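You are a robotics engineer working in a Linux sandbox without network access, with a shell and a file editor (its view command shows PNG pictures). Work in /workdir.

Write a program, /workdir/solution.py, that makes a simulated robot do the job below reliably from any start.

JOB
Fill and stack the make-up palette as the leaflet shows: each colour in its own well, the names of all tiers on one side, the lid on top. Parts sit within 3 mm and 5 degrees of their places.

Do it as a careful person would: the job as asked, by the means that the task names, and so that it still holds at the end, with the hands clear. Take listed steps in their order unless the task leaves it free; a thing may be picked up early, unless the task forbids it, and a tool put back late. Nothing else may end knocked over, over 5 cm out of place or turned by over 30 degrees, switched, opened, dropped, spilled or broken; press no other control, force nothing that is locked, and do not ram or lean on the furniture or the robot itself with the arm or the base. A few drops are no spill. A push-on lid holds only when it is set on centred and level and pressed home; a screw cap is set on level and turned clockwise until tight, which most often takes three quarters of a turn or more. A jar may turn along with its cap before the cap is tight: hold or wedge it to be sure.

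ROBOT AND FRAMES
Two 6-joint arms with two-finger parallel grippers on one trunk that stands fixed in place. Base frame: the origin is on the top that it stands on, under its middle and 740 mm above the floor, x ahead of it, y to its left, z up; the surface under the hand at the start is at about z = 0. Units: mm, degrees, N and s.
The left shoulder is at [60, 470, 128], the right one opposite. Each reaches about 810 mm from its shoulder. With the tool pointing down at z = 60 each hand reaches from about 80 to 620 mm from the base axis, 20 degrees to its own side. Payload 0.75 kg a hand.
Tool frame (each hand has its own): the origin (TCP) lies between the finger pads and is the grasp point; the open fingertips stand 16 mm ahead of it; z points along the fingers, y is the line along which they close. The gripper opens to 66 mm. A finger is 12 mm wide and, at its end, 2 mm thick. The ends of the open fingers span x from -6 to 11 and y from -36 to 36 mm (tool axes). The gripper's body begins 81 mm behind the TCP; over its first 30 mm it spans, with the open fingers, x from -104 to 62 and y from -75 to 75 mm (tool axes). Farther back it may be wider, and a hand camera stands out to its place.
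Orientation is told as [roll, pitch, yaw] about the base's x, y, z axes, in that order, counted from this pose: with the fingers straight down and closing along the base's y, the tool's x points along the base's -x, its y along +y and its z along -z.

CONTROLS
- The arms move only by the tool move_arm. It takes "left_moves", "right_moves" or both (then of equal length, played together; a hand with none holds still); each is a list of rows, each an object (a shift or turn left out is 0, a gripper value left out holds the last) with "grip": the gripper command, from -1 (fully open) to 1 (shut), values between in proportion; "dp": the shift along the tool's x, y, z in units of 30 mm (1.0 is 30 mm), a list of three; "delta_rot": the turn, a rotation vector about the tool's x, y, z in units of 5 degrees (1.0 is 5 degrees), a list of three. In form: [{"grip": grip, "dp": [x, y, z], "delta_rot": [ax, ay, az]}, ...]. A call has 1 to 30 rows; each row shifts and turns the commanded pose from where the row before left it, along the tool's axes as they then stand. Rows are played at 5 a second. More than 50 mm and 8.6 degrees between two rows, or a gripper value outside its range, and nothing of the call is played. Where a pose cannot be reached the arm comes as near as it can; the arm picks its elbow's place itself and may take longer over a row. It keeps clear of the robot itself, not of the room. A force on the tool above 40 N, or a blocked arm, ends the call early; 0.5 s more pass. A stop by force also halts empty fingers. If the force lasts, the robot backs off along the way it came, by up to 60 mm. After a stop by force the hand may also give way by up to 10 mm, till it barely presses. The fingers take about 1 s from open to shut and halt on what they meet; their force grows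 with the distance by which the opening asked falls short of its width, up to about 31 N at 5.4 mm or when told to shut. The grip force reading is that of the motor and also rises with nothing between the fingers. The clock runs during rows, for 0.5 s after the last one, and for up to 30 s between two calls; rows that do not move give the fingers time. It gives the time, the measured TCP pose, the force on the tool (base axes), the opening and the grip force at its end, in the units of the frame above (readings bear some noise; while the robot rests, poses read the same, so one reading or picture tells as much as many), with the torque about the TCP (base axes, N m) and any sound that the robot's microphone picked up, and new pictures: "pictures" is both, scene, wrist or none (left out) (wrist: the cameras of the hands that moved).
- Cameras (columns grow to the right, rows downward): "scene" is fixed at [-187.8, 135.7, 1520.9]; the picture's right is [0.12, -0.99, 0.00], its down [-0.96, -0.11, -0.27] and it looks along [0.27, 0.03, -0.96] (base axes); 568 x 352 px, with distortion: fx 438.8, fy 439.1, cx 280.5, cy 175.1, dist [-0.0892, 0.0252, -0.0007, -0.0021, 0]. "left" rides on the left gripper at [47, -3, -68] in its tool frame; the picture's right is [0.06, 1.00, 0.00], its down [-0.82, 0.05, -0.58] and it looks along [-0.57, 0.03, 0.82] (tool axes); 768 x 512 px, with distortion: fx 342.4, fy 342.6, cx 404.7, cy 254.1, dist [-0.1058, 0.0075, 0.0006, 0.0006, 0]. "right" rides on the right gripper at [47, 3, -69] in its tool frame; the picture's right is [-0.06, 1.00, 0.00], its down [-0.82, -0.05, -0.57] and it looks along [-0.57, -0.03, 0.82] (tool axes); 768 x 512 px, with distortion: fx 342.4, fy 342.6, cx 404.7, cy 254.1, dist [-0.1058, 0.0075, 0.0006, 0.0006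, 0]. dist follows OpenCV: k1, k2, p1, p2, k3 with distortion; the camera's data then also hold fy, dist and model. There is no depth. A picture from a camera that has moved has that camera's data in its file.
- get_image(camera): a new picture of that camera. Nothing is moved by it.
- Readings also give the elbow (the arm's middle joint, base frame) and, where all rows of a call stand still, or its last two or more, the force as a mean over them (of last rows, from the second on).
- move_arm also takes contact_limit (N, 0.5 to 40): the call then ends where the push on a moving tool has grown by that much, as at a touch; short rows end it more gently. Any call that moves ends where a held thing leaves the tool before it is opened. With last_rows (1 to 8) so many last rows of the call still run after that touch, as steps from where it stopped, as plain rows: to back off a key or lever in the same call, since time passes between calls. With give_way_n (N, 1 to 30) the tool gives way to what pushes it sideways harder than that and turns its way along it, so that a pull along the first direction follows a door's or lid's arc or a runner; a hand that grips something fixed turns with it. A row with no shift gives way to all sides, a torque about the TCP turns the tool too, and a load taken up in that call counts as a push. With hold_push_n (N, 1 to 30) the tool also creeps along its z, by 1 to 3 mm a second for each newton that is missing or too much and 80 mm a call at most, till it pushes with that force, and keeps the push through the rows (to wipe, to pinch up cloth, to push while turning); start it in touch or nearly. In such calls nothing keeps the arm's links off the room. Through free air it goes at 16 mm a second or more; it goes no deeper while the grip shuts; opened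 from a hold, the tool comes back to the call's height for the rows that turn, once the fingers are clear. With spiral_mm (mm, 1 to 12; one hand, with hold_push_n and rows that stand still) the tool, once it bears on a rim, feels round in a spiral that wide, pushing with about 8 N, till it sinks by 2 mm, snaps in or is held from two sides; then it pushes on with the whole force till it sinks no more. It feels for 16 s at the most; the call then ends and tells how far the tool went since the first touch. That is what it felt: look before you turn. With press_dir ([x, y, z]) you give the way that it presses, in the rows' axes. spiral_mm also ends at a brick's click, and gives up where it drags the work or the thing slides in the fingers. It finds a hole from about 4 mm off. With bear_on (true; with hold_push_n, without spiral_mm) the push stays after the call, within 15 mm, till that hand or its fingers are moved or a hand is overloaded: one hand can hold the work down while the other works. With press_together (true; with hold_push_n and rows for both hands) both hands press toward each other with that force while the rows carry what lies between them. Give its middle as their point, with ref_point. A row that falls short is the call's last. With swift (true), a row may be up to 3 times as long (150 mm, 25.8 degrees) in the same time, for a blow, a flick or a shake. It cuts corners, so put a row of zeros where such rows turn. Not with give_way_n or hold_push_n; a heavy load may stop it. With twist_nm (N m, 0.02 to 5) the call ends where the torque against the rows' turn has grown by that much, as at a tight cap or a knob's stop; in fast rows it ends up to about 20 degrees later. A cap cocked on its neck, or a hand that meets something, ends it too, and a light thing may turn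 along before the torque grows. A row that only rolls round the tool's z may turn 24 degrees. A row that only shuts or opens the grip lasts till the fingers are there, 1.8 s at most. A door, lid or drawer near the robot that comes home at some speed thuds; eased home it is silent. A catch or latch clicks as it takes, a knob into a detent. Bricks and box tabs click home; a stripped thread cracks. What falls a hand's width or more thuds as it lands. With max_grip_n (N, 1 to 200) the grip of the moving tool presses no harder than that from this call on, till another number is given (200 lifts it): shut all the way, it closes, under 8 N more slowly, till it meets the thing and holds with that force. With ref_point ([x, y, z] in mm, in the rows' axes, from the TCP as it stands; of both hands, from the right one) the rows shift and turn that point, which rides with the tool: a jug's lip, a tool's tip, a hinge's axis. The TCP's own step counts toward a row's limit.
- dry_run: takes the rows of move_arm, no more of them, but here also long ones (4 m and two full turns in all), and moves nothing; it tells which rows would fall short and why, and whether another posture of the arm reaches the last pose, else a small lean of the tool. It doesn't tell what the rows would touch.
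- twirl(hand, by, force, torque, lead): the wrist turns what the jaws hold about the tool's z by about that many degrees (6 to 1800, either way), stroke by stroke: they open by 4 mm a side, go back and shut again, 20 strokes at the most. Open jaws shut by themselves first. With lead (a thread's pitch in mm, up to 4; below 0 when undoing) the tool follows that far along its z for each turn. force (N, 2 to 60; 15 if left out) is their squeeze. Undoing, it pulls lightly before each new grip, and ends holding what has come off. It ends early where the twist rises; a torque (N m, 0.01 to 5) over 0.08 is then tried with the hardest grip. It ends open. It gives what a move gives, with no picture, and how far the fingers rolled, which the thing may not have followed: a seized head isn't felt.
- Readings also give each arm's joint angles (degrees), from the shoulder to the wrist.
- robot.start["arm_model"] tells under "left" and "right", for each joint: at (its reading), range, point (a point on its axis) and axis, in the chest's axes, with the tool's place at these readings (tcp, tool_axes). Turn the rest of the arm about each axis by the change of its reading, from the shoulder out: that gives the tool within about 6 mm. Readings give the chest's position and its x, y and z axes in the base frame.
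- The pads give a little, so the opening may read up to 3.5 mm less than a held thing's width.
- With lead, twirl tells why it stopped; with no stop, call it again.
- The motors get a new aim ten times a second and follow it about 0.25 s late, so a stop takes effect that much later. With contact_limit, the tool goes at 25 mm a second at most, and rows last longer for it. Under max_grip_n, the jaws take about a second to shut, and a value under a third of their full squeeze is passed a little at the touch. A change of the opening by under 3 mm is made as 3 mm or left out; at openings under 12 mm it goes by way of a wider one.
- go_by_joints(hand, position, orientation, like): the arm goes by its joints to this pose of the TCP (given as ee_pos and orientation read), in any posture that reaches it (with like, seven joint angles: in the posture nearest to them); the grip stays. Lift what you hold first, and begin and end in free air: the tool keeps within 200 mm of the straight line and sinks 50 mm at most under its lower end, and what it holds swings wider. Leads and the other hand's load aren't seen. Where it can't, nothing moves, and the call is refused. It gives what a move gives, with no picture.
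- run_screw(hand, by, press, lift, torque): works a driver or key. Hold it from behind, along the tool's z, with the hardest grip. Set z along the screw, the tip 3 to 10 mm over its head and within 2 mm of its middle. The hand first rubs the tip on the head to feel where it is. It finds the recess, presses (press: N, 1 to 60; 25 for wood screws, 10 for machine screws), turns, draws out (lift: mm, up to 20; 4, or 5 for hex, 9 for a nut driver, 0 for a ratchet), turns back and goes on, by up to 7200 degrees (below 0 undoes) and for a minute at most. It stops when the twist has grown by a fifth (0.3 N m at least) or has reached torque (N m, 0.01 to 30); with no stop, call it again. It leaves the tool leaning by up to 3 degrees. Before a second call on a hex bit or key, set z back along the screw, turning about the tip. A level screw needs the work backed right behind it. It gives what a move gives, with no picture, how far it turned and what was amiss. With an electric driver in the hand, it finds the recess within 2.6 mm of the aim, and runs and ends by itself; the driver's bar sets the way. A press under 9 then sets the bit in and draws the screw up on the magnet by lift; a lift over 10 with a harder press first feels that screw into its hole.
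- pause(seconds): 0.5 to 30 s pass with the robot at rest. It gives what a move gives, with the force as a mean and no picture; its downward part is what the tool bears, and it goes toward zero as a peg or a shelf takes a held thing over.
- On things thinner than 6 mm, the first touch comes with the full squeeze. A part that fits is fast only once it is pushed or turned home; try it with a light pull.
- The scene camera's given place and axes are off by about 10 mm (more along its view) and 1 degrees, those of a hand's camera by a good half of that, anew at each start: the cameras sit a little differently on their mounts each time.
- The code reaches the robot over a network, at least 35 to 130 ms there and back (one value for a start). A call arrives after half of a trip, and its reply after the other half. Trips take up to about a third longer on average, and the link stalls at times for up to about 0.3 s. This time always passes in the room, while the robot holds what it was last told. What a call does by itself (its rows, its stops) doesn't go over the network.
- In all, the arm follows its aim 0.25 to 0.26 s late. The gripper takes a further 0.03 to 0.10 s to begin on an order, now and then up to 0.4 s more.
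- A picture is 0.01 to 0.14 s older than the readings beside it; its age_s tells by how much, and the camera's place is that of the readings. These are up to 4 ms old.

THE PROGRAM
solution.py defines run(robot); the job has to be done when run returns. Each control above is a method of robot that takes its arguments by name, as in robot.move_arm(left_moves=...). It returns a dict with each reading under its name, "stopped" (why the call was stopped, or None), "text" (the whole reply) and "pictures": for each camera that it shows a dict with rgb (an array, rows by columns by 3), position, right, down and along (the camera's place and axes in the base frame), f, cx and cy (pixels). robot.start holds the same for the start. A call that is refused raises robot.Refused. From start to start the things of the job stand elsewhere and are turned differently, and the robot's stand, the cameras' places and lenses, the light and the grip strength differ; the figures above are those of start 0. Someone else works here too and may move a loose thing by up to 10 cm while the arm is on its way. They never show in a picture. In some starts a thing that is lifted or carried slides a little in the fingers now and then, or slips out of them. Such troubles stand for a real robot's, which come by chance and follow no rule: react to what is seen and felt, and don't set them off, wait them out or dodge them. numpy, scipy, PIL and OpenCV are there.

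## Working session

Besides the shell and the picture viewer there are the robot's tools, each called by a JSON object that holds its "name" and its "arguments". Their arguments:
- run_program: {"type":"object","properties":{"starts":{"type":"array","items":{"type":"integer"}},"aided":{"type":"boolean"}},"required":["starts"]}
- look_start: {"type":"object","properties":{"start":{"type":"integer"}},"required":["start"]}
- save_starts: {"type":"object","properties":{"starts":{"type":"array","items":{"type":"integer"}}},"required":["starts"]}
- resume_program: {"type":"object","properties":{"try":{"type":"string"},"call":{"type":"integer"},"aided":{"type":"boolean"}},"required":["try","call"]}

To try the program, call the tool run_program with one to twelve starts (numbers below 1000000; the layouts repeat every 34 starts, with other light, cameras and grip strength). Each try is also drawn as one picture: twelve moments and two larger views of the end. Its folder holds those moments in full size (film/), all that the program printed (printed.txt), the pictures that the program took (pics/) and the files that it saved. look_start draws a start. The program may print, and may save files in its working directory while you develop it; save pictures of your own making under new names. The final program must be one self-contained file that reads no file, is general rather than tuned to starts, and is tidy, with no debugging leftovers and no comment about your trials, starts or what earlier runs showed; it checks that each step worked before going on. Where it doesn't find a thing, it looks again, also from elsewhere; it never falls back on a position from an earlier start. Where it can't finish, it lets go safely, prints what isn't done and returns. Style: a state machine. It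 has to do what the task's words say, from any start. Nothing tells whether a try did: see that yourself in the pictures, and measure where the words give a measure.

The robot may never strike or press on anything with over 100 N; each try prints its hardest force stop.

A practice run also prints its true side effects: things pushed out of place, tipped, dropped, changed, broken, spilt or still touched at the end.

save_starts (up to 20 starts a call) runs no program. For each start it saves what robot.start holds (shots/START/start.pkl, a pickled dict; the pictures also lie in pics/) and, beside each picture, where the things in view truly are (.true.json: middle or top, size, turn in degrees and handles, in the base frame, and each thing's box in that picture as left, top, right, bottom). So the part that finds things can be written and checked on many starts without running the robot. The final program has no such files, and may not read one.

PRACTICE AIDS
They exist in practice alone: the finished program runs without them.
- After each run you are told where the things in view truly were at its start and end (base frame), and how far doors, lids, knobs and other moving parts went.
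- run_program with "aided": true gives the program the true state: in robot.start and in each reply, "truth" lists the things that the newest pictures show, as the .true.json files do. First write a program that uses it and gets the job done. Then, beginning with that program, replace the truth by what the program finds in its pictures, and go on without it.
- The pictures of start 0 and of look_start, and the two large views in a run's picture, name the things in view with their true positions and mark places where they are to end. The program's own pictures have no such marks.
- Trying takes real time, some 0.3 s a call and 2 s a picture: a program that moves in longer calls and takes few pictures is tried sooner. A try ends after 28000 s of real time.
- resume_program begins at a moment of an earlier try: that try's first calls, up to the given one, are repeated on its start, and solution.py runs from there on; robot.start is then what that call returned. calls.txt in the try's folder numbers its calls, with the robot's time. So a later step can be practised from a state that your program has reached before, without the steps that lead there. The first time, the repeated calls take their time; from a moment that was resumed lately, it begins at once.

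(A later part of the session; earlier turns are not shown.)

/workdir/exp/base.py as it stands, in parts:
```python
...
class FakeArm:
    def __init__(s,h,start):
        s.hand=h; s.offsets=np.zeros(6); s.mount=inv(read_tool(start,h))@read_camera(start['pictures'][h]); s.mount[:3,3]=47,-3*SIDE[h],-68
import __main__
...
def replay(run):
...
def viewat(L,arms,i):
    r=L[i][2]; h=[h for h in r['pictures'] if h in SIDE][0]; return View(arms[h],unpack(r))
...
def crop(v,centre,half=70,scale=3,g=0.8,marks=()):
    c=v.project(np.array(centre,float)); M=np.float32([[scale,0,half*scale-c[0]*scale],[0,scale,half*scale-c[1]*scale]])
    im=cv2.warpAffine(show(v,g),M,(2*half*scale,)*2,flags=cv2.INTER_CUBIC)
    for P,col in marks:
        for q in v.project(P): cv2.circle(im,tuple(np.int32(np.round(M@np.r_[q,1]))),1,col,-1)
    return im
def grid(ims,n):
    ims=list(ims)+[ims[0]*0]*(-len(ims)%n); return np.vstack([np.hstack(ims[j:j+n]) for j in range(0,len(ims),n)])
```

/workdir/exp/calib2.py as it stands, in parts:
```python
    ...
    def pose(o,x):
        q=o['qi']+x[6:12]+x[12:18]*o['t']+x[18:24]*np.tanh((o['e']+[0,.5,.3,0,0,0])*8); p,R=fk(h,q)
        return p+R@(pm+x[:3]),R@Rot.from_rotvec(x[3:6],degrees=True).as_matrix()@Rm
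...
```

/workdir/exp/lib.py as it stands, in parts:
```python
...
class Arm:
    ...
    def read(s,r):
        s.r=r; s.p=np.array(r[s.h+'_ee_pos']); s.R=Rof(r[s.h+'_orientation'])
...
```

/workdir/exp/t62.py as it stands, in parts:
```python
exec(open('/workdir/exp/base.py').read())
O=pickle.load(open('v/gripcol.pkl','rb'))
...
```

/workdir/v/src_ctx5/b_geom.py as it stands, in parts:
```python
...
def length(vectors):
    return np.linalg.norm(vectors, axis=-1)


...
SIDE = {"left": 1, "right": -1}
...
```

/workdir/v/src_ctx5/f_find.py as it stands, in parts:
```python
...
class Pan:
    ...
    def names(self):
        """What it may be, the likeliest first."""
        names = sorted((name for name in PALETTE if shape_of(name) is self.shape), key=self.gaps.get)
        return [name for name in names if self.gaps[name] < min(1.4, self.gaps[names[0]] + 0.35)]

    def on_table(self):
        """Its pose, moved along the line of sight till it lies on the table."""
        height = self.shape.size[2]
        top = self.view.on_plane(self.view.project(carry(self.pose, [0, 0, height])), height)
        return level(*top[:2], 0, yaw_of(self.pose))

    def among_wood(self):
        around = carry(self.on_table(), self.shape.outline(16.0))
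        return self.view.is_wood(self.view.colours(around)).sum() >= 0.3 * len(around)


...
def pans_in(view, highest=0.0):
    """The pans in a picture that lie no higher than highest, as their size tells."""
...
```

```bash
cd /workdir && grep -n "silver" runs/022_start13/out.txt | head; echo; sed -n '/CHOOSE black pan/,/call 307/p' runs/022_start3/out.txt | tail -14 | cut -c1-150; echo; sed -n '/APPROACH white tier/,/call 338/p' runs/022_start14/out.txt | cut -c1-230; echo; sed -n '/ALIGN second applicator \[call 316/,/PUT_BACK/p' runs/022_start8/out.txt | cut -c1-170
```

```text
253:silver pan: it is out of reach
254:FINISH silver pan [call 183]
255:Not in place: silver pan, green pan, blue pan, purple pan, black pan, white tier, first applicator, second applicator, lid

  sight white tier [ 176.91 -178.9    -0.34] 145.3 moved [-0.37  2.65  0.08] tilt 0.0 q 0.36 False
white tier: the white tier is not where it was
CHOOSE white tier [call 344]
SEARCH white tier [call 344]
  found white tier [ 176.81 -177.69   -0.25] 145.2
CHOOSE white tier [call 346]
READ_NAME white tier [call 346]
  sight white tier [ 177.81 -176.72   -0.38] 145.4 moved [-0.27 -1.36 -0.13] tilt 0.0 q 0.53 True
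  lettering {180: np.float32(0.0058995485)}
  sight white tier [ 176.86 -178.13   -0.43] 145.1 moved [-0.02  1.69 -0.05] tilt 0.0 q 0.42 False
white tier: the white tier is not where it was
CHOOSE white tier [call 349]
FINISH white tier [call 349]
Not in place: white tier, first applicator, second applicator, lid

APPROACH white tier [call 309]
  sight white tier [ 105.05 -256.8    -0.67] -36.0 moved [-0.18 -0.54  0.51] tilt 0.0 q 0.73 True
GRASP white tier [call 310]
  sight white tier [ 104.95 -256.92   -0.44] -35.9 moved [-0.01 -0.15  0.22] tilt 0.0 q 0.73 True
  at grasp [-0.47 -0.16 -0.48]
  gripped 53.8 [0.14 0.02 0.69] [ 0.11 -0.15 -0.01] q 0.68 tips 5.3
INSPECT white tier [call 313]
LIFT white tier [call 313]
  STOPPED 314 stopped in row 7 (right hand): the held thing left the tool; the commanded pose is now the measured one
white tier: a move ended early (stopped in row 7 (right hand): the held thing left the tool; the commanded pose is now the measured one)
RECOVER white tier [call 314]
  opening 0.0
white tier: the white tier is not where it was
CHOOSE white tier [call 316]
SEARCH white tier [call 316]
  found white tier [ 108.64 -250.48   -0.72] 141.7
CHOOSE white tier [call 317]
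  plan right turn 0 0 pitch 0 cost 0.0 spot False
APPROACH white tier [call 318]
  sight white tier [ 108.45 -250.4    -0.81] -38.3 moved [-0.19 -0.05 -0.09] tilt 0.0 q 0.74 True
GRASP white tier [call 319]
  sight white tier [ 108.49 -250.28   -0.52] -38.3 moved [-0.05  0.12  0.29] tilt 0.0 q 0.73 True
  at grasp [-1.7   0.12  0.17]
  gripped 53.8 [1.29 0.12 0.11] [0.63 0.27 0.02] q 0.72 tips 5.6
INSPECT white tier [call 322]
LIFT white tier [call 322]
ALIGN white tier [call 323]
  stands [41.7 42.6 42.6 40.  30.9 31.1 41.3 24.8  6.7 43.2  6.2  inf]
  held [-0.09 -0.04  0.03] [-0.21  0.02  0.03] slid 0.2 q 0.7 opening 53.8
  sight teal tier [334.51 -56.25  31.93] -89.3 moved [-0.08  0.01  0.16] tilt 0.0 q 0.74 True
LOWER white tier [call 324]
  held [-0.13 -0.04  0.05] [-0.26  0.03  0.05] slid 0.3 q 0.7 opening 53.8
  at 11 miss 0.97 [-0.37  0.31 10.28]
  down [-0.59  0.1  -0.02] tips 5.6 F [1.8, 1.9, 8.0]
RELEASE white tier [call 327]
CHECK white tier [call 329]
  check [-0.21 -0.3  -0.7 ] tilt 0.5 high -0.3 q 0.71 TRUE [0. 0. 0.] yaw -0 tilt 0
CHOOSE white tier [call 330]
  plan right turn 0 180 pitch -10 cost 29.7 spot False
APPROACH first applicator [call 331]
  sight first applicator [ 277.63 -120.05   -0.22] 92.5 moved [ 0.05 -0.35  0.67] tilt 0.0 q 0.78 True
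GRASP first applicator [call 333]
  STOPPED 334 stopped in row 4 (right hand): the force on the tool passed its limit at 52 N (the readings are from after the stop); the commanded pose is now the measured one
first applicator: a move ended early (stopped in row 4 (right hand): the force on the tool passed its limit at 52 N (the readings are from after the stop); the commanded pose is now the measured one)
RECOVER first applicator [call 334]
CHOOSE first applicator [call 335]
  plan right turn 0 180 pitch -10 cost 30.5 spot False
APPROACH first applicator [call 336]
  sight first applicator [ 277.75 -120.37   -0.  ] 92.4 moved [-0.32 -0.11  0.22] tilt 0.0 q 0.79 True
GRASP first applicator [call 337]
  STOPPED 338 stopped in row 3 (right hand): the force on the tool passed its limit at 49 N (the readings are from after the stop); the commanded pose is now the measured one
first applicator: a move ended early (stopped in row 3 (right hand): the force on the tool passed its limit at 49 N (the readings are from after the stop); the commanded pose is now the measured one)
RECOVER first applicator [call 338]

ALIGN second applicator [call 316]
  stands [ inf  inf  inf  9.9 15.  11.4 29.8 13.2 13.5 14.3 27.9 33.9]
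  held [ 0.99 -0.05 -1.61] [ 0.28 -2.37 -0.39] slid 3.4 q 0.73 opening 10.0
  sight white tier [284.47  30.76  48.  ] 84.2 moved [0.   0.   0.56] tilt 0.0 q 0.0 False
  held [ 0.3  -0.13 -0.62] [-0.34 -1.03  0.1 ] slid 1.4 q 0.72 opening 10.0
  sight white tier [284.47  30.76  48.  ] 84.2 moved [0.   0.   0.56] tilt 0.0 q 0.0 False
  held [-0.16  0.22  0.38] [ 0.82  0.44 -0.19] slid 0.8 q 0.7 opening 10.0
  sight white tier [284.47  30.76  48.  ] 84.2 moved [0.   0.   0.56] tilt 0.0 q 0.0 False
second applicator: the white tier is not where it was
PUT_BACK second applicator [call 319]
```

```bash
cd /workdir && cat > exp/t63.py <<'E'
exec(open('/workdir/exp/base.py').read())
L,arms=replay('022_start13'); ims=[]
for i,(n,k,r) in enumerate(L):
    if i and r.get('pictures') and any(h in SIDE for h in r['pictures']):
        v=viewat(L,arms,i)
        for p in pans_in(v):
            if 'silver pan' in p.names():
                print(i,p.names(),p.on_table()[:2,3],p.pose[2,3].round(),p.among_wood(),round(p.gaps['silver pan'],2))
                if length(p.on_table()[:2,3]-[425,-54])>30 and len(ims)<4: ims.append(crop(v,p.on_table()[:3,3],100,2))
if ims: cv2.imwrite('v/a.png',grid(ims,4))
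E
timeout 500 python3 exp/t63.py | tail -22; sed -n '246,256p' runs/022_start13/out.txt | cut -c1-200
```

```text
  calibration [(array([0.26, 0.54]), np.float64(0.99), array([-0.12, -0.18, -0.3 ,  0.13,  1.29,  0.41,  0.18,  3.93, -0.68,  0.1 , -0.07,  0.04, -0.37,  0.17, -1.1 ,  0.  ,  0.21])), (array([0.24, 0.5 ]), np.float64(0.99), array([-0.38, -0.4 ,  0.23,  0.74,  1.14, -0.77,  0.57,  3.53, -6.47, -0.23,  0.3 ,  0.38,  0.52, -0.22, -0.44,  0.16,  0.28]))]
6 ['silver pan'] [705.71 245.95] 29.0 False 0.28
9 ['silver pan'] [421.37 -53.84] -14.0 True 0.29
10 ['silver pan'] [421.85 -54.1 ] 0.0 True 0.07
11 ['silver pan'] [421.66 -54.46] -0.0 True 0.04
14 ['silver pan'] [421.4  -53.81] 1.0 True 0.1
18 ['silver pan'] [421.58 -53.02] -29.0 True 0.03
25 ['silver pan'] [421.39 -53.71] 14.0 True 0.06
26 ['silver pan'] [421.33 -54.15] -9.0 True 0.13
30 ['silver pan'] [421.32 -53.89] -0.0 True 0.12
32 ['silver pan'] [420.97 -53.42] 3.0 True 0.25
35 ['silver pan'] [421.63 -54.37] -16.0 True 0.06
36 ['silver pan'] [421.62 -53.34] -19.0 True 0.07
73 ['silver pan'] [789.66 620.34] -24.0 True 0.26
84 ['silver pan'] [423.48 -54.13] -24.0 True 0.06
101 ['silver pan'] [422.47 -54.26] -3.0 True 0.15
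153 ['silver pan'] [423.44 -54.79] -15.0 True 0.09
167 ['silver pan'] [422.59 -54.18] -17.0 True 0.08
  at 10 miss 0.92 [-0.02 -0.12 10.39]
  down [ 0.25 -0.21 -0.04] tips 5.2 F [-0.2, -0.1, 3.2]
RELEASE teal tier [call 179]
CHECK teal tier [call 181]
  check [ 0.82 -0.41 -0.7 ] tilt 0.2 high -0.5 q 0.75 TRUE [ 0.9 -0.4  0. ] yaw 0 tilt 0
CHOOSE teal tier [call 182]
  plan left turn 0 0 pitch 0 cost inf spot False
silver pan: it is out of reach
FINISH silver pan [call 183]
Not in place: silver pan, green pan, blue pan, purple pan, black pan, white tier, first applicator, second applicator, lid
```

```bash
cd /workdir && wc -l src/*.py && cat src/a_head.py src/b_geom.py src/c_parts.py
```

```text
   16 src/a_head.py
  128 src/b_geom.py
   86 src/c_parts.py
  123 src/d_view.py
  154 src/e_edges.py
  152 src/f_find.py
  108 src/g_calib.py
  135 src/h_arm.py
  179 src/i_table.py
  118 src/j_plan.py
  380 src/z_job.py
 1579 total
"""Fill and stack the make-up palette with two arms and their wrist cameras.

Lengths are in mm and angles in degrees. A pose is a 4x4 matrix. A part's own frame has its
origin in the middle of its underside, z up and x along its length; a tier's name is on its -y side.
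"""
import itertools
from collections import Counter
from contextlib import suppress
from copy import copy
from dataclasses import dataclass
from functools import lru_cache

import cv2
import numpy as np
from scipy.spatial.transform import Rotation


# ---------------------------------------------------------------------------------------- geometry

def rot(axis, angle):
    """The pose that turns by angle about axis 0, 1 or 2."""
    c, s = np.cos(np.radians(angle)), np.sin(np.radians(angle))
    i, j = (axis + 1) % 3, (axis + 2) % 3
    pose = np.eye(4)
    pose[i, i], pose[i, j], pose[j, i], pose[j, j] = c, -s, s, c
    return pose


def shift(x=0.0, y=0.0, z=0.0):
    pose = np.eye(4)
    pose[:3, 3] = x, y, z
    return pose


def level(x, y, z, yaw):
    return shift(x, y, z) @ rot(2, yaw)


def nudge(change):
    """The pose of a shift (three numbers) and a rotation vector (three numbers)."""
    pose = shift(*change[:3])
    pose[:3, :3] = cv2.Rodrigues(np.radians(np.asarray(change[3:], float)))[0]
    return pose


def inv(pose):
    return np.linalg.inv(pose)


def carry(pose, points):
    return np.asarray(points, float) @ pose[:3, :3].T + pose[:3, 3]


def turn_of(pose):
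    return Rotation.from_matrix(pose[:3, :3]).as_rotvec(degrees=True)


def yaw_of(pose):
    return np.degrees(np.arctan2(pose[1, 0], pose[0, 0]))


def tilt_of(pose):
    return np.degrees(np.arccos(min(abs(pose[2, 2]), 1.0)))


def wrap(angle, period=360.0):
    return (angle + period / 2) % period - period / 2


def length(vectors):
    return np.linalg.norm(vectors, axis=-1)


def apart(pose, other):
    """The level distance between two poses."""
    return length(pose[:2, 3] - other[:2, 3])


def solve(residuals, x, spread, rounds=6, width=1.0):
    """Robust least squares; spread tells how far each unknown may be expected to lie from zero."""
    x, spread = np.array(x, float), np.asarray(spread, float)
    for _ in range(rounds):
        r = residuals(x)
        slopes = np.array([(residuals(x + d) - r) / 1e-3 for d in np.eye(len(x)) * 1e-3])
        weighted = slopes / (1 + (r / width) ** 2)
        step = np.linalg.solve(weighted @ slopes.T + np.diag(spread ** -2), weighted @ r + x / spread ** 2)
        x -= step
        if np.abs(step).max() < 0.005:
            break
    return x


# -------------------------------------------------------------------------------------- kinematics

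SIDE = {"left": 1, "right": -1}
UPPER_ARM, FOREARM, HAND = (60.0, 0.0, 300.0), 300.0, 199.7
TIP = 16.0                                      # the fingertips stand this far ahead of the TCP
FULL_OPENING = 66.0
POINTING_DOWN = np.diag([-1.0, 1.0, -1.0, 1.0])


def shoulder(hand):
    return np.array([60.0, 470.0 * SIDE[hand], 128.1])


def forward(hand, joints):
    """The tool's pose for the joints: heading, shoulder, elbow, roll, pitch and spin."""
    return (shift(*shoulder(hand)) @ rot(2, joints[0]) @ rot(1, joints[1]) @ shift(*UPPER_ARM)
            @ rot(1, joints[2]) @ shift(z=FOREARM)
            @ rot(2, joints[3]) @ rot(1, joints[4]) @ rot(2, joints[5]) @ shift(z=HAND))


def inverse(hand, tool):
    """The joints for a tool pose; a pose out of reach gives an elbow that is all but stretched."""
    wrist = tool[:3, 3] - HAND * tool[:3, 2] - shoulder(hand)
    upper = length(UPPER_ARM)
    reach = min(length(wrist), upper + FOREARM - 0.5)
    crank = np.arctan2(UPPER_ARM[0], UPPER_ARM[2])
    bend = np.arccos(np.clip((reach ** 2 - upper ** 2 - FOREARM ** 2) / (2 * upper * FOREARM), -1, 1))
    lift = np.arccos(np.clip((reach ** 2 + upper ** 2 - FOREARM ** 2) / (2 * upper * reach), -1, 1))
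    arm = np.degrees([np.arctan2(wrist[1], wrist[0]),
                      np.arctan2(length(wrist[:2]), wrist[2]) - lift - crank, bend + crank])
    rest = (rot(2, arm[0]) @ rot(1, arm[1] + arm[2])).T @ tool
    return np.r_[arm, np.degrees([np.arctan2(rest[1, 2], rest[0, 2]), np.arccos(np.clip(rest[2, 2], -1, 1)),
                                  np.arctan2(rest[2, 1], -rest[2, 0])])]


def tool_pose(position, yaw, pitch=0.0, roll=0.0):
    """A tool pointing down, then leaning by pitch about its closing line and by roll across it."""
    return level(*position, yaw) @ rot(1, pitch) @ rot(0, roll) @ POINTING_DOWN


def read_tool(reply, hand):
    pose = shift(*reply[hand + "_ee_pos"])
    pose[:3, :3] = Rotation.from_euler("xyz", reply[hand + "_orientation"], degrees=True).as_matrix()
    return pose @ POINTING_DOWN


def read_camera(picture):
    pose = shift(*picture["position"])
    axes = np.transpose([picture["right"], picture["down"], picture["along"]])
    pose[:3, :3] = Rotation.from_matrix(axes).as_matrix()
    return pose


# ------------------------------------------------------------------------------------------- parts

@lru_cache(maxsize=None)
def ring(a, b, radius, z, centre=0.0, step=4.0):
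    """Points round a rounded rectangle of half sizes a and b, with their outward normals."""
    points, normals = [], []
    for k in range(4):
        along, out = (b, a) if k % 2 == 0 else (a, b)
        quarter = rot(2, 90 * k)
        for t in np.linspace(-1, 1, 2 * int(np.ceil((along - radius) / step)) + 1)[1::2]:
            points.append(carry(quarter, [out, t * (along - radius), z]))
            normals.append(quarter[:3, 0])
        for t in np.linspace(0, 90, 2 * int(1.6 * radius / step) + 1)[1::2]:
            normals.append((quarter @ rot(2, t))[:3, 0])
            points.append(carry(quarter, [out - radius, along - radius, z]) + radius * normals[-1])
    return np.array(points) + [centre, 0, 0], np.array(normals)


@dataclass(frozen=True)
class Shape:
    size: tuple                 # length, width, height
    face: tuple                 # length and width of the coloured top face
    step: int                   # the turn from one way of gripping it to the next
    symmetry: int               # the turn after which it is right in its place again
    force: float                # how hard it is gripped, in N
    wells: tuple = ()           # middles of its wells along x
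    well: tuple = ()            # half length, half width and corner radius of a well's mouth

    def outline(self, margin=0.0, z=0.0):
        a, b = np.array(self.size[:2]) / 2 + margin
        return ring(a, b, b if self is ROUND else max(margin, 1.0), z)[0]


ROUND = Shape((27.0, 27.0, 11.0), (24.8, 24.8), 15, 15, 12.0)
BLUSH = Shape((48.0, 30.0, 11.0), (46.0, 28.0), 90, 180, 12.0)
APPLICATOR = Shape((77.6, 10.8, 11.4), (44.8, 10.8), 180, 180, 12.0)
BASE = Shape((200.0, 54.0, 21.0), (194.0, 48.0), 180, 180, 20.0, (-60.0, 0.0, 60.0), (24.5, 15.5, 1.5))
EYES = Shape((200.0, 54.0, 21.0), (194.0, 48.0), 180, 360, 20.0, (-73.0, -36.5, 0.0, 36.5, 73.0), (14.0, 14.0, 14.0))
TOOLS = Shape((200.0, 54.0, 21.0), (194.0, 48.0), 180, 360, 20.0, (-47.0, 47.0), (40.6, 6.6, 1.5))
LID = Shape((200.0, 54.0, 17.0), (200.0, 54.0), 180, 180, 20.0)
PANS, SLABS = (ROUND, BLUSH), (BASE, EYES, TOOLS, LID)
SHOULDER = 16.0                                 # height of a tier's ledge and of its wells' floors
DEPTH = 5.0                                     # depth of a well
CHAMFER = 0.8
GRIP_HEIGHT = 9.0                               # how far above its underside a part is gripped
RAISED = 3.0                                    # a part higher than this lies on another

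# The parts in the leaflet's order; a tier's wells are filled from the left, facing its name.
# Colours are logarithms relative to the table: brightness, red over green, green over blue.
# The glossy parts range from one colour in the shade to another in glare.
PALETTE = {
    "base": (BASE, ((-1.5, -0.16, -0.37), (-0.4, -0.17, -0.35))),
    "pink blush": (BLUSH, (0.14, 0.25, -0.44)),
    "beige blush": (BLUSH, (0.13, 0.01, -0.10)),
    "orange blush": (BLUSH, (-0.17, 0.46, 0.00)),
    "pink tier": (EYES, ((-0.2, 0.13, -0.26), (0.3, -0.02, -0.27))),
    "cream pan": (ROUND, (0.35, -0.15, -0.18)),
    "yellow pan": (ROUND, (-0.13, 0.01, 0.81)),
    "orange pan": (ROUND, (-0.28, 0.42, 0.44)),
    "red pan": (ROUND, (-0.61, 0.98, -0.42)),
    "brown pan": (ROUND, (-0.68, 0.17, -0.09)),
    "teal tier": (EYES, ((-0.25, -0.49, -0.29), (0.2, -0.41, -0.29))),
    "silver pan": (ROUND, ((0.05, -0.17, -0.33), (0.7, -0.17, -0.33))),
    "green pan": (ROUND, (-0.35, -0.78, 0.26)),
    "blue pan": (ROUND, (-0.26, -0.66, -0.89)),
    "purple pan": (ROUND, (-0.21, 0.35, -1.04)),
    "black pan": (ROUND, (-0.93, -0.16, -0.34)),
    "white tier": (TOOLS, ((0.2, -0.14, -0.24), (0.5, -0.2, -0.29))),
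    "first applicator": (APPLICATOR, ((-1.15, -0.14, -0.33), (-0.25, -0.11, -0.28))),
    "second applicator": (APPLICATOR, ((-1.15, -0.14, -0.33), (-0.25, -0.11, -0.28))),
    "lid": (LID, ((-0.4, 0.28, -0.85), (0.13, 0.0, -0.53))),
}
SPONGE = (0.07, 0.26, -0.41)                    # the colour of an applicator's tips


def shape_of(name):
    return PALETTE[name][0]


def place_of(name):
    """The tier that a part goes on, and the part's pose on it."""
    before = list(PALETTE)[:list(PALETTE).index(name)]
    tier = [other for other in before if shape_of(other) in SLABS][-1]
    along = 0.0 if shape_of(name) in SLABS else shape_of(tier).wells[len(before) - before.index(tier) - 1]
    return tier, shift(along, 0, SHOULDER)
```

```bash
cd /workdir && cat src/z_job.py
```

```text
# ----------------------------------------------------------------------------------------- the job

# Tool poses of the left arm: heading and distance from its shoulder, height, spin, pitch and roll.
PARKED = (10, 260, 260, 0, 0, 0)
SURVEY = [(-25, 380, 250, 80, -20, 0), (-35, 330, 120, 50, 0, 0), (-75, 250, 240, 110, 20, 0),
          (-60, 520, 110, 100, 0, 0), (-75, 520, 260, 80, 20, -10), (-55, 580, 220, 20, -20, 0),
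          (-55, 480, 110, -20, 0, 0), (-65, 580, 190, -40, -20, 5), (-45, 380, 110, -120, 0, 0),
          (-65, 580, 180, -100, 20, 10), (-35, 580, 220, -150, 20, 0), (-10, 510, 290, -150, 20, -15),
          (-10, 240, 220, -120, 20, 0), (-25, 410, 240, -40, 20, 5), (-35, 240, 250, -20, 20, 10),
          (15, 240, 220, -80, -20, 0)]
PATIENCE = 10                                   # setbacks with one part before the job is given up


def lookout(hand, heading, distance, z, spin, pitch, roll):
    side = SIDE[hand]
    position = carry(level(*shoulder(hand)[:2], 0, side * heading), [distance, 0, z])
    return tool_pose(position, side * (heading + spin), pitch, side * roll)


class Job:
    """The state machine. Each state is a method that returns the next state, or None at the end."""

    def __init__(self, robot):
        self.robot = robot
        self.arms = [Arm(robot, hand) for hand in SIDE]
        self.arm = self.arms[0]                 # the arm at work; the other one is parked
        self.views, self.table, self.planner = [], None, None
        self.name, self.plan = "base", None
        self.held = None                        # the pose of the part in the fingers, in the tool's frame
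        self.missing, self.named = set(), set()
        self.setbacks = Counter()

    def run(self):
        state = self.survey
        while state and self.setbacks[self.name] < 2 * PATIENCE:
            try:
                log(f'{state.__name__.upper()} {self.name} [call {REC.n}]')
                state = state()
            except (Blocked, self.robot.Refused) as reason:
                self.setback(f"a move ended early ({reason})")
                state = self.recover
        undone = [name for name in PALETTE if not self.table or name not in self.table.seated]
        print("Not in place: " + ", ".join(undone) if undone else "The palette is filled and closed.")

    def setback(self, what):
        self.setbacks[self.name] += 1
        print(f"{self.name}: {what}")

    # Moves and measures that several states share.

    @property
    def shape(self):
        return shape_of(self.name)

    @property
    def width(self):
        return width_across(self.name, self.plan.turn)

    @property
    def goal(self):
        """Where the part in the fingers is to go."""
        return (self.table.seat(self.name) if self.plan.spot is None else self.plan.spot) @ rot(2, self.plan.end_turn)

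    def above_goal(self, height):
        return shift(z=height) @ self.goal @ inv(self.held)

    def roomy(self, tool):
        """The tool pose nearest to this one that is well off the leaflet, the pole and the arm's foot."""
        for centre, radius in berths(self.arm.hand):
            out = tool[:2, 3] - centre
            tool = shift(*out * max(radius / length(out) - 1, 0)) @ tool
        return shift(min(self.table.front - 110 - tool[0, 3], 0)) @ tool

    def route(self, end):
        """Tool poses that lead to end above all parts, by way of places where the hand has room to turn."""
        start, poses = self.arm.tool, [end]
        turn = length(turn_of(inv(start) @ end))
        if self.table and (apart(start, end) > 25 or turn > 20):
            above = [shift(z=max(self.table.height + 40 - pose[2, 3], 0)) @ pose for pose in (start, end)]
            detour = [self.roomy(pose) for pose in above] if apart(start, end) > 100 or turn > 20 else []
            for pose in (above[1], *detour[::-1], above[0]):
                if min(np.abs(pose - other).max() for other in (start, poses[0])) > 2:
                    poses.insert(0, pose)
        return poses

    def park(self):
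        self.arm.go(*self.route(lookout(self.arm.hand, *PARKED)), opening=FULL_OPENING)

    def look_from(self, arm, tool):
        if arm is not self.arm:
            self.park()
            self.arm = arm
        return arm.go(*self.route(tool), picture=True, opening=FULL_OPENING)

    def holding(self):
        return self.width - 4 < self.arm.opening < self.width + 2

    def fingertips(self):
        """How high the lowest corner of the fingertips stands over the underside of the part that they hold."""
        corners = [(x, side * self.width / 2, TIP) for x in FINGER_EDGE[1:3, 0] for side in (-1, 1)]
        return carry(inv(self.held), corners)[:, 2].min()

    def hindrance(self, tool):
        """The cost of a tool pose with the part in the fingers."""
        room = self.table.from_fixtures(carry(tool @ self.held, self.shape.outline())).min()
        return strain(self.arm, tool) + crowding(self.table, [tool], [self.width], [self.name])[0] + max(15 - room, 0) ** 2 / 5

    def follow_held(self, view):
        """Measures the part in the fingers anew; tells whether it can still be seated as it is held."""
        pose, share = self.table.fit([view], self.name, view.tool @ self.held, 4.0, 3.0, 4.0)
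        held = inv(view.tool) @ pose
        slid = length(carry(held, self.shape.outline()) - carry(self.held, self.shape.outline())).max()
        log('  held', (inv(self.held) @ held)[:3, 3], turn_of(inv(self.held) @ held), 'slid', round(slid, 1), 'q', round(share, 2), 'opening', self.arm.opening)
        if share > 0.45 and slid > 1.5:
            self.held = held
        if share > 0.45 and self.holding() and (self.shape in SLABS or self.fingertips() > 2.0):
            return True
        self.setback("it does not sit well in the fingers")
        return False

    def let_go(self):
        self.arm.grip(min(self.width + 12, FULL_OPENING))
        self.held = None
        self.arm.rise(4, self.shape.size[2] + 2)

    # The states.

    def survey(self):
        """Both hands look at the table from many sides, which also tells how the arms truly stand."""
        for self.arm in self.arms:
            self.arm.anchor()
            self.park()
        aside = np.array([4, -10, 10, 10, 0, 0]) * self.setbacks[self.name]
        for self.arm in self.arms:
            self.views += [self.arm.go(lookout(self.arm.hand, *row + aside), picture=True) for row in SURVEY]
            self.park()
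        if not calibrate(self.arms, self.views):
            self.setback("the pictures of the table do not agree")
            return self.survey if self.setbacks[self.name] < 3 else None
        self.table = Table(self.views)
        self.planner = Planner(self.arms, self.table)
        self.missing, self.views = set(PALETTE) - set(self.table.poses), []
        log('  missing', self.missing, 'front', self.table.front)
        return self.choose

    def choose(self):
        """Takes up the next part of the leaflet, once it and the palette are known."""
        todo = [name for name in PALETTE if name not in self.table.seated]
        if not todo:
            return self.finish
        for self.name in (self.table.slabs[-1], todo[0]):
            if self.setbacks[self.name] >= PATIENCE:
                return self.finish
            if self.name in self.missing:
                return self.search
            if self.shape.wells and self.name not in self.named:
                return self.read_name
        self.arm.anchor()
        self.plan = self.planner.to_seat(self.name)
        log('  plan', self.plan.arm.hand, 'turn', self.plan.turn, self.plan.end_turn, 'pitch', self.plan.pitch, 'cost', round(self.plan.cost, 1), 'spot', self.plan.spot is not None and self.plan.spot[:2, 3])
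        if self.plan.cost == np.inf:
            self.setback("it is out of reach")
            return self.finish
        return self.approach

    def lose(self, name):
        self.setback(f"the {name} is not where it was")
        self.missing.add(name)
        return self.choose

    def search(self):
        """Looks round the place where a part was last seen, then all over the table."""
        stands, views, before = [], [], self.table.poses.get(self.name)
        if before is not None:
            for yaw in (0, 180, 90, 270):
                stands += self.planner.vantages(before[:3, 3], 150, yaw + np.array([0, -30, 30]), (0, -15))[:1]
        aside = np.array([4, -10, 10, 10, 0, 0]) * (1 + self.setbacks[self.name] % 3)
        stands += [(arm, lookout(arm.hand, *row + aside)) for arm in self.arms for row in SURVEY]
        for arm, tool in stands:
            views = views[-3:] + [self.look_from(arm, tool)]
            self.table.note_pans(views[-1:], but=self.name)
            if self.table.find(views[-1:] if self.shape in PANS else views, self.name):
                self.missing.remove(self.name)
                if before is None or abs(wrap(yaw_of(before) - yaw_of(self.table.poses[self.name]))) > 30:
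                    self.named.discard(self.name)
                return self.choose
        self.setbacks[self.name] += PATIENCE // 2
        self.setback("it is nowhere to be seen")
        return self.choose

    def read_name(self):
        """Looks at a tier's long sides till it is plain which of them bears the name."""
        sides = []
        for turn in (0, 180):
            side = self.table.poses[self.name] @ rot(2, turn) @ shift(0, -self.shape.size[1] / 2, SHOULDER / 2)
            yaws = yaw_of(side) + 90 + np.array([0, -25, 25, -45, 45])
            sides += [(turn, *stand) for stand in self.planner.vantages(side[:3, 3], 85, yaws, (-15, -5, -25))[:1]]
        strengths = {}
        for turn, arm, tool in sorted(sides, key=lambda side: side[1] is not self.arm):
            view = self.look_from(arm, tool)
            if not self.table.sight([view], self.name):
                return self.lose(self.name)
            strengths[turn] = lettering(view, self.table.poses[self.name] @ rot(2, turn))
            log('  lettering', strengths)
            if strengths[turn] > LEGIBLE:
                break
        if not strengths:
            self.setback("its sides cannot be seen")
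            return self.finish
        turn = max((0, 180), key=lambda turn: strengths.get(turn, LEGIBLE / 2))
        self.table.put(self.name, self.table.poses[self.name] @ rot(2, turn))
        self.named.add(self.name)
        return self.choose

    def approach(self):
        """Hovers over the part and makes sure that it and its neighbours lie as planned."""
        name, table, before = self.name, self.table, self.table.poses[self.name]
        target = upright(before) @ self.plan.grasp
        crowded = crowding(table, [target], [self.width + 14], [name])[0]
        hover = shift(z=HOVER) @ target
        views = [self.look_from(self.plan.arm, hover @ shift(y=45))] if before[2, 3] >= RAISED else []
        views.append(self.look_from(self.plan.arm, hover))
        table.note_pans(views, but=name)
        if not table.sight(views, name):
            return self.lose(name)
        if crowding(table, [target], [self.width + 14], [name])[0] > crowded + 3:
            self.setback("its neighbours have moved")
            return self.choose
        return self.grasp

    def grasp(self):
        """Takes a last look from just above the part, goes down and grips it."""
        arm, name, table = self.arm, self.name, self.table
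        above = shift(z=24) @ upright(table.poses[name]) @ self.plan.grasp
        if not table.sight([arm.go(above, picture=True, opening=min(self.width + 16, FULL_OPENING))], name):
            return self.lose(name)
        pose = table.poses[name]
        target = upright(pose) @ self.plan.grasp
        arm.go(target)
        log('  at grasp', arm.tool[:3, 3] - target[:3, 3])
        if arm.tool[2, 3] < target[2, 3] + 5:
            view = arm.grip(0, self.shape.force, picture=True)
            centred = view.tool @ shift(y=-carry(inv(view.tool), pose[:3, 3])[1]) @ inv(view.tool) @ pose
            pose, share = table.fit([view], name, centred, 4.0, 0.7, 1.0 + tilt_of(pose))
            self.held = inv(view.tool) @ pose
            log('  gripped', arm.opening, (self.plan.grasp @ self.held)[:3, 3], turn_of(self.plan.grasp @ self.held), 'q', round(share, 2), 'tips', round(self.fingertips(), 1))
            if self.holding() and share > 0.45:
                table.poses[name] = pose
                return self.inspect
        self.setback("the fingers did not get it")
        self.planner.failed.append(target)
        self.let_go()
        return self.choose

    def inspect(self):
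        """Makes sure that the fingers have the right part, and have it at the right height."""
        name, table, pose = self.name, self.table, self.table.poses[self.name]
        other = table.pan_in_hand(self.arm.view, name, pose) if self.shape in PANS else name
        if other != name:
            self.let_go()
            table.poses[other] = pose
            self.missing.discard(other)
            return self.lose(name)
        if pose[2, 3] < RAISED and not 3.0 < self.fingertips() < 8.0 and self.setbacks[name] % 3 < 2:
            self.setback("the fingers are not at the right height")
            self.let_go()
            return self.grasp
        return self.lift

    def lift(self):
        """Lifts the part and takes it over its goal."""
        self.arm.rise(4, 30)
        if self.plan.spot is not None:
            self.arm.go(*self.route(self.above_goal(30)))
            return self.lower
        return self.align

    def align(self):
        """Measures the palette and the part in the fingers in the same picture."""
        arm, hover, below = self.arm, self.above_goal(32), self.table.slabs[-1]
        across, beside = hover[:3, 1], (self.width + 66) / 2
        stands = []
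        for ahead, aside in itertools.product((-50, 0, 40, 80), (0, -beside, beside)):
            tool = shift(*ahead * np.cross([0, 0, 1], across) + aside * across) @ hover
            blindness = self.table.blindness(arm.view.moved_to(tool), below, [(self.shape, tool @ self.held)])
            stands.append((blindness + self.hindrance(tool) + apart(tool, hover) / 30, tool))
        log('  stands', np.array([c for c, _ in stands]).round(1))
        for _, tool in sorted(stands, key=lambda stand: stand[0])[:3]:
            view = arm.go(*self.route(tool), picture=True)
            if not self.follow_held(view):
                return self.put_back
            if self.table.sight([view], below, [(self.shape, view.tool @ self.held)]):
                return self.lower
        self.lose(below)
        return self.put_back

    def lower(self):
        """Lines the part up just above its goal, then sets it straight down."""
        arm, outline, seating = self.arm, self.shape.outline(), self.plan.spot is None
        arm.go(self.above_goal(32))
        view = arm.go(self.above_goal(13), picture=seating)
        if seating and not self.follow_held(view):
            return self.put_back
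        for height in (11, 10, 9, 8):
            miss = length((carry(arm.tool @ self.held, outline) - carry(self.goal, outline))[:, :2]).max()
            log('  at', height, 'miss', round(miss, 2), arm.tool[:3, 3] - self.above_goal(0)[:3, 3])
            if miss < (3.0 if not seating else 1.5 if self.shape in SLABS else 1.0):
                break
            arm.go(self.above_goal(height))
        depth = DEPTH if seating and self.shape not in SLABS else 0.0
        rest, home = max(depth - self.fingertips(), 0.0), self.above_goal(0)[2, 3]
        with suppress(Blocked):
            for push in (0.5, 3.0, 6.0):
                arm.go(self.above_goal(rest - push), contact_limit=25)
                log('  down', arm.tool[:3, 3] - self.above_goal(0)[:3, 3], 'tips', round(self.fingertips(), 1), 'F', arm.reply[arm.hand + '_contact_force'])
                if arm.tool[2, 3] < home + rest + 1.2:
                    break
        if arm.tool[2, 3] > home + 3.6 and self.setbacks[self.name] % 3 < 2:
            self.setback("it does not go down")
            return self.lift
        return self.release

    def put_back(self):
        """Returns the part to where it was taken from or, if that was not the bare table, to a free spot."""
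        self.arm.grip(0, self.shape.force)
        if not self.holding():
            return self.recover
        spot = upright(self.table.poses[self.name])
        if spot[2, 3] >= RAISED:
            spots = [free @ rot(2, turn) for free in self.planner.free_spots(self.name, 6) for turn in range(0, 360, self.shape.step)]
            spot = min(spots, key=lambda free: self.hindrance(free @ inv(self.held)), default=spot)
        self.plan.spot, self.plan.end_turn = spot, 0
        return self.lift

    def release(self):
        self.table.poses[self.name] = self.goal
        self.let_go()
        return self.check if self.plan.spot is None else self.choose

    def check(self):
        """Looks whether the part sits down in its place."""
        name, table = self.name, self.table
        view = self.arm.rise(32, picture=True, opening=FULL_OPENING)
        if self.shape not in SLABS:
            table.sight([view], table.slabs[-1], [(self.shape, self.goal)])
        pose, share = table.fit([view], name, self.goal, 4.0, *((3.0, 2.0) if self.shape in SLABS else (0.8, 6.0)))
        top = self.shape.outline(z=self.shape.size[2])
        miss = carry(pose, top) - carry(self.goal, top)
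        aside, high = length(miss[:, :2].mean(0)), miss[:, 2].max()
        log('  check', miss.mean(0), 'tilt', round(tilt_of(pose), 1), 'high', round(high, 1), 'q', round(share, 2), _true(self))
        if share > 0.5 and high < 2.8 and aside < (4.0 if self.shape in SLABS else 1.8):
            table.seated.append(name)
            table.put(table.slabs[-1], upright(pose) if self.shape in SLABS else table.poses[table.slabs[-1]])
        else:
            self.setback("it does not sit in its place")
            table.poses[name] = shift(z=2.0) @ (pose if share > 0.5 else self.goal)
        return self.choose

    def recover(self):
        """Goes on after a move that ended early, or after the part has left the fingers."""
        if not self.table:
            return self.survey if self.setbacks[self.name] < 3 else None
        if self.held is not None:
            self.arm.grip(0, self.shape.force)
            log('  opening', self.arm.opening)
            if self.holding():
                return self.put_back
            self.table.poses[self.name] = upright(self.arm.tool @ self.held, 0.0)
            self.held = None
            self.lose(self.name)
        self.arm.rise(4, 40)
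        return self.choose

    def finish(self):
        self.park()


def run(robot):
    Job(robot).run()
```

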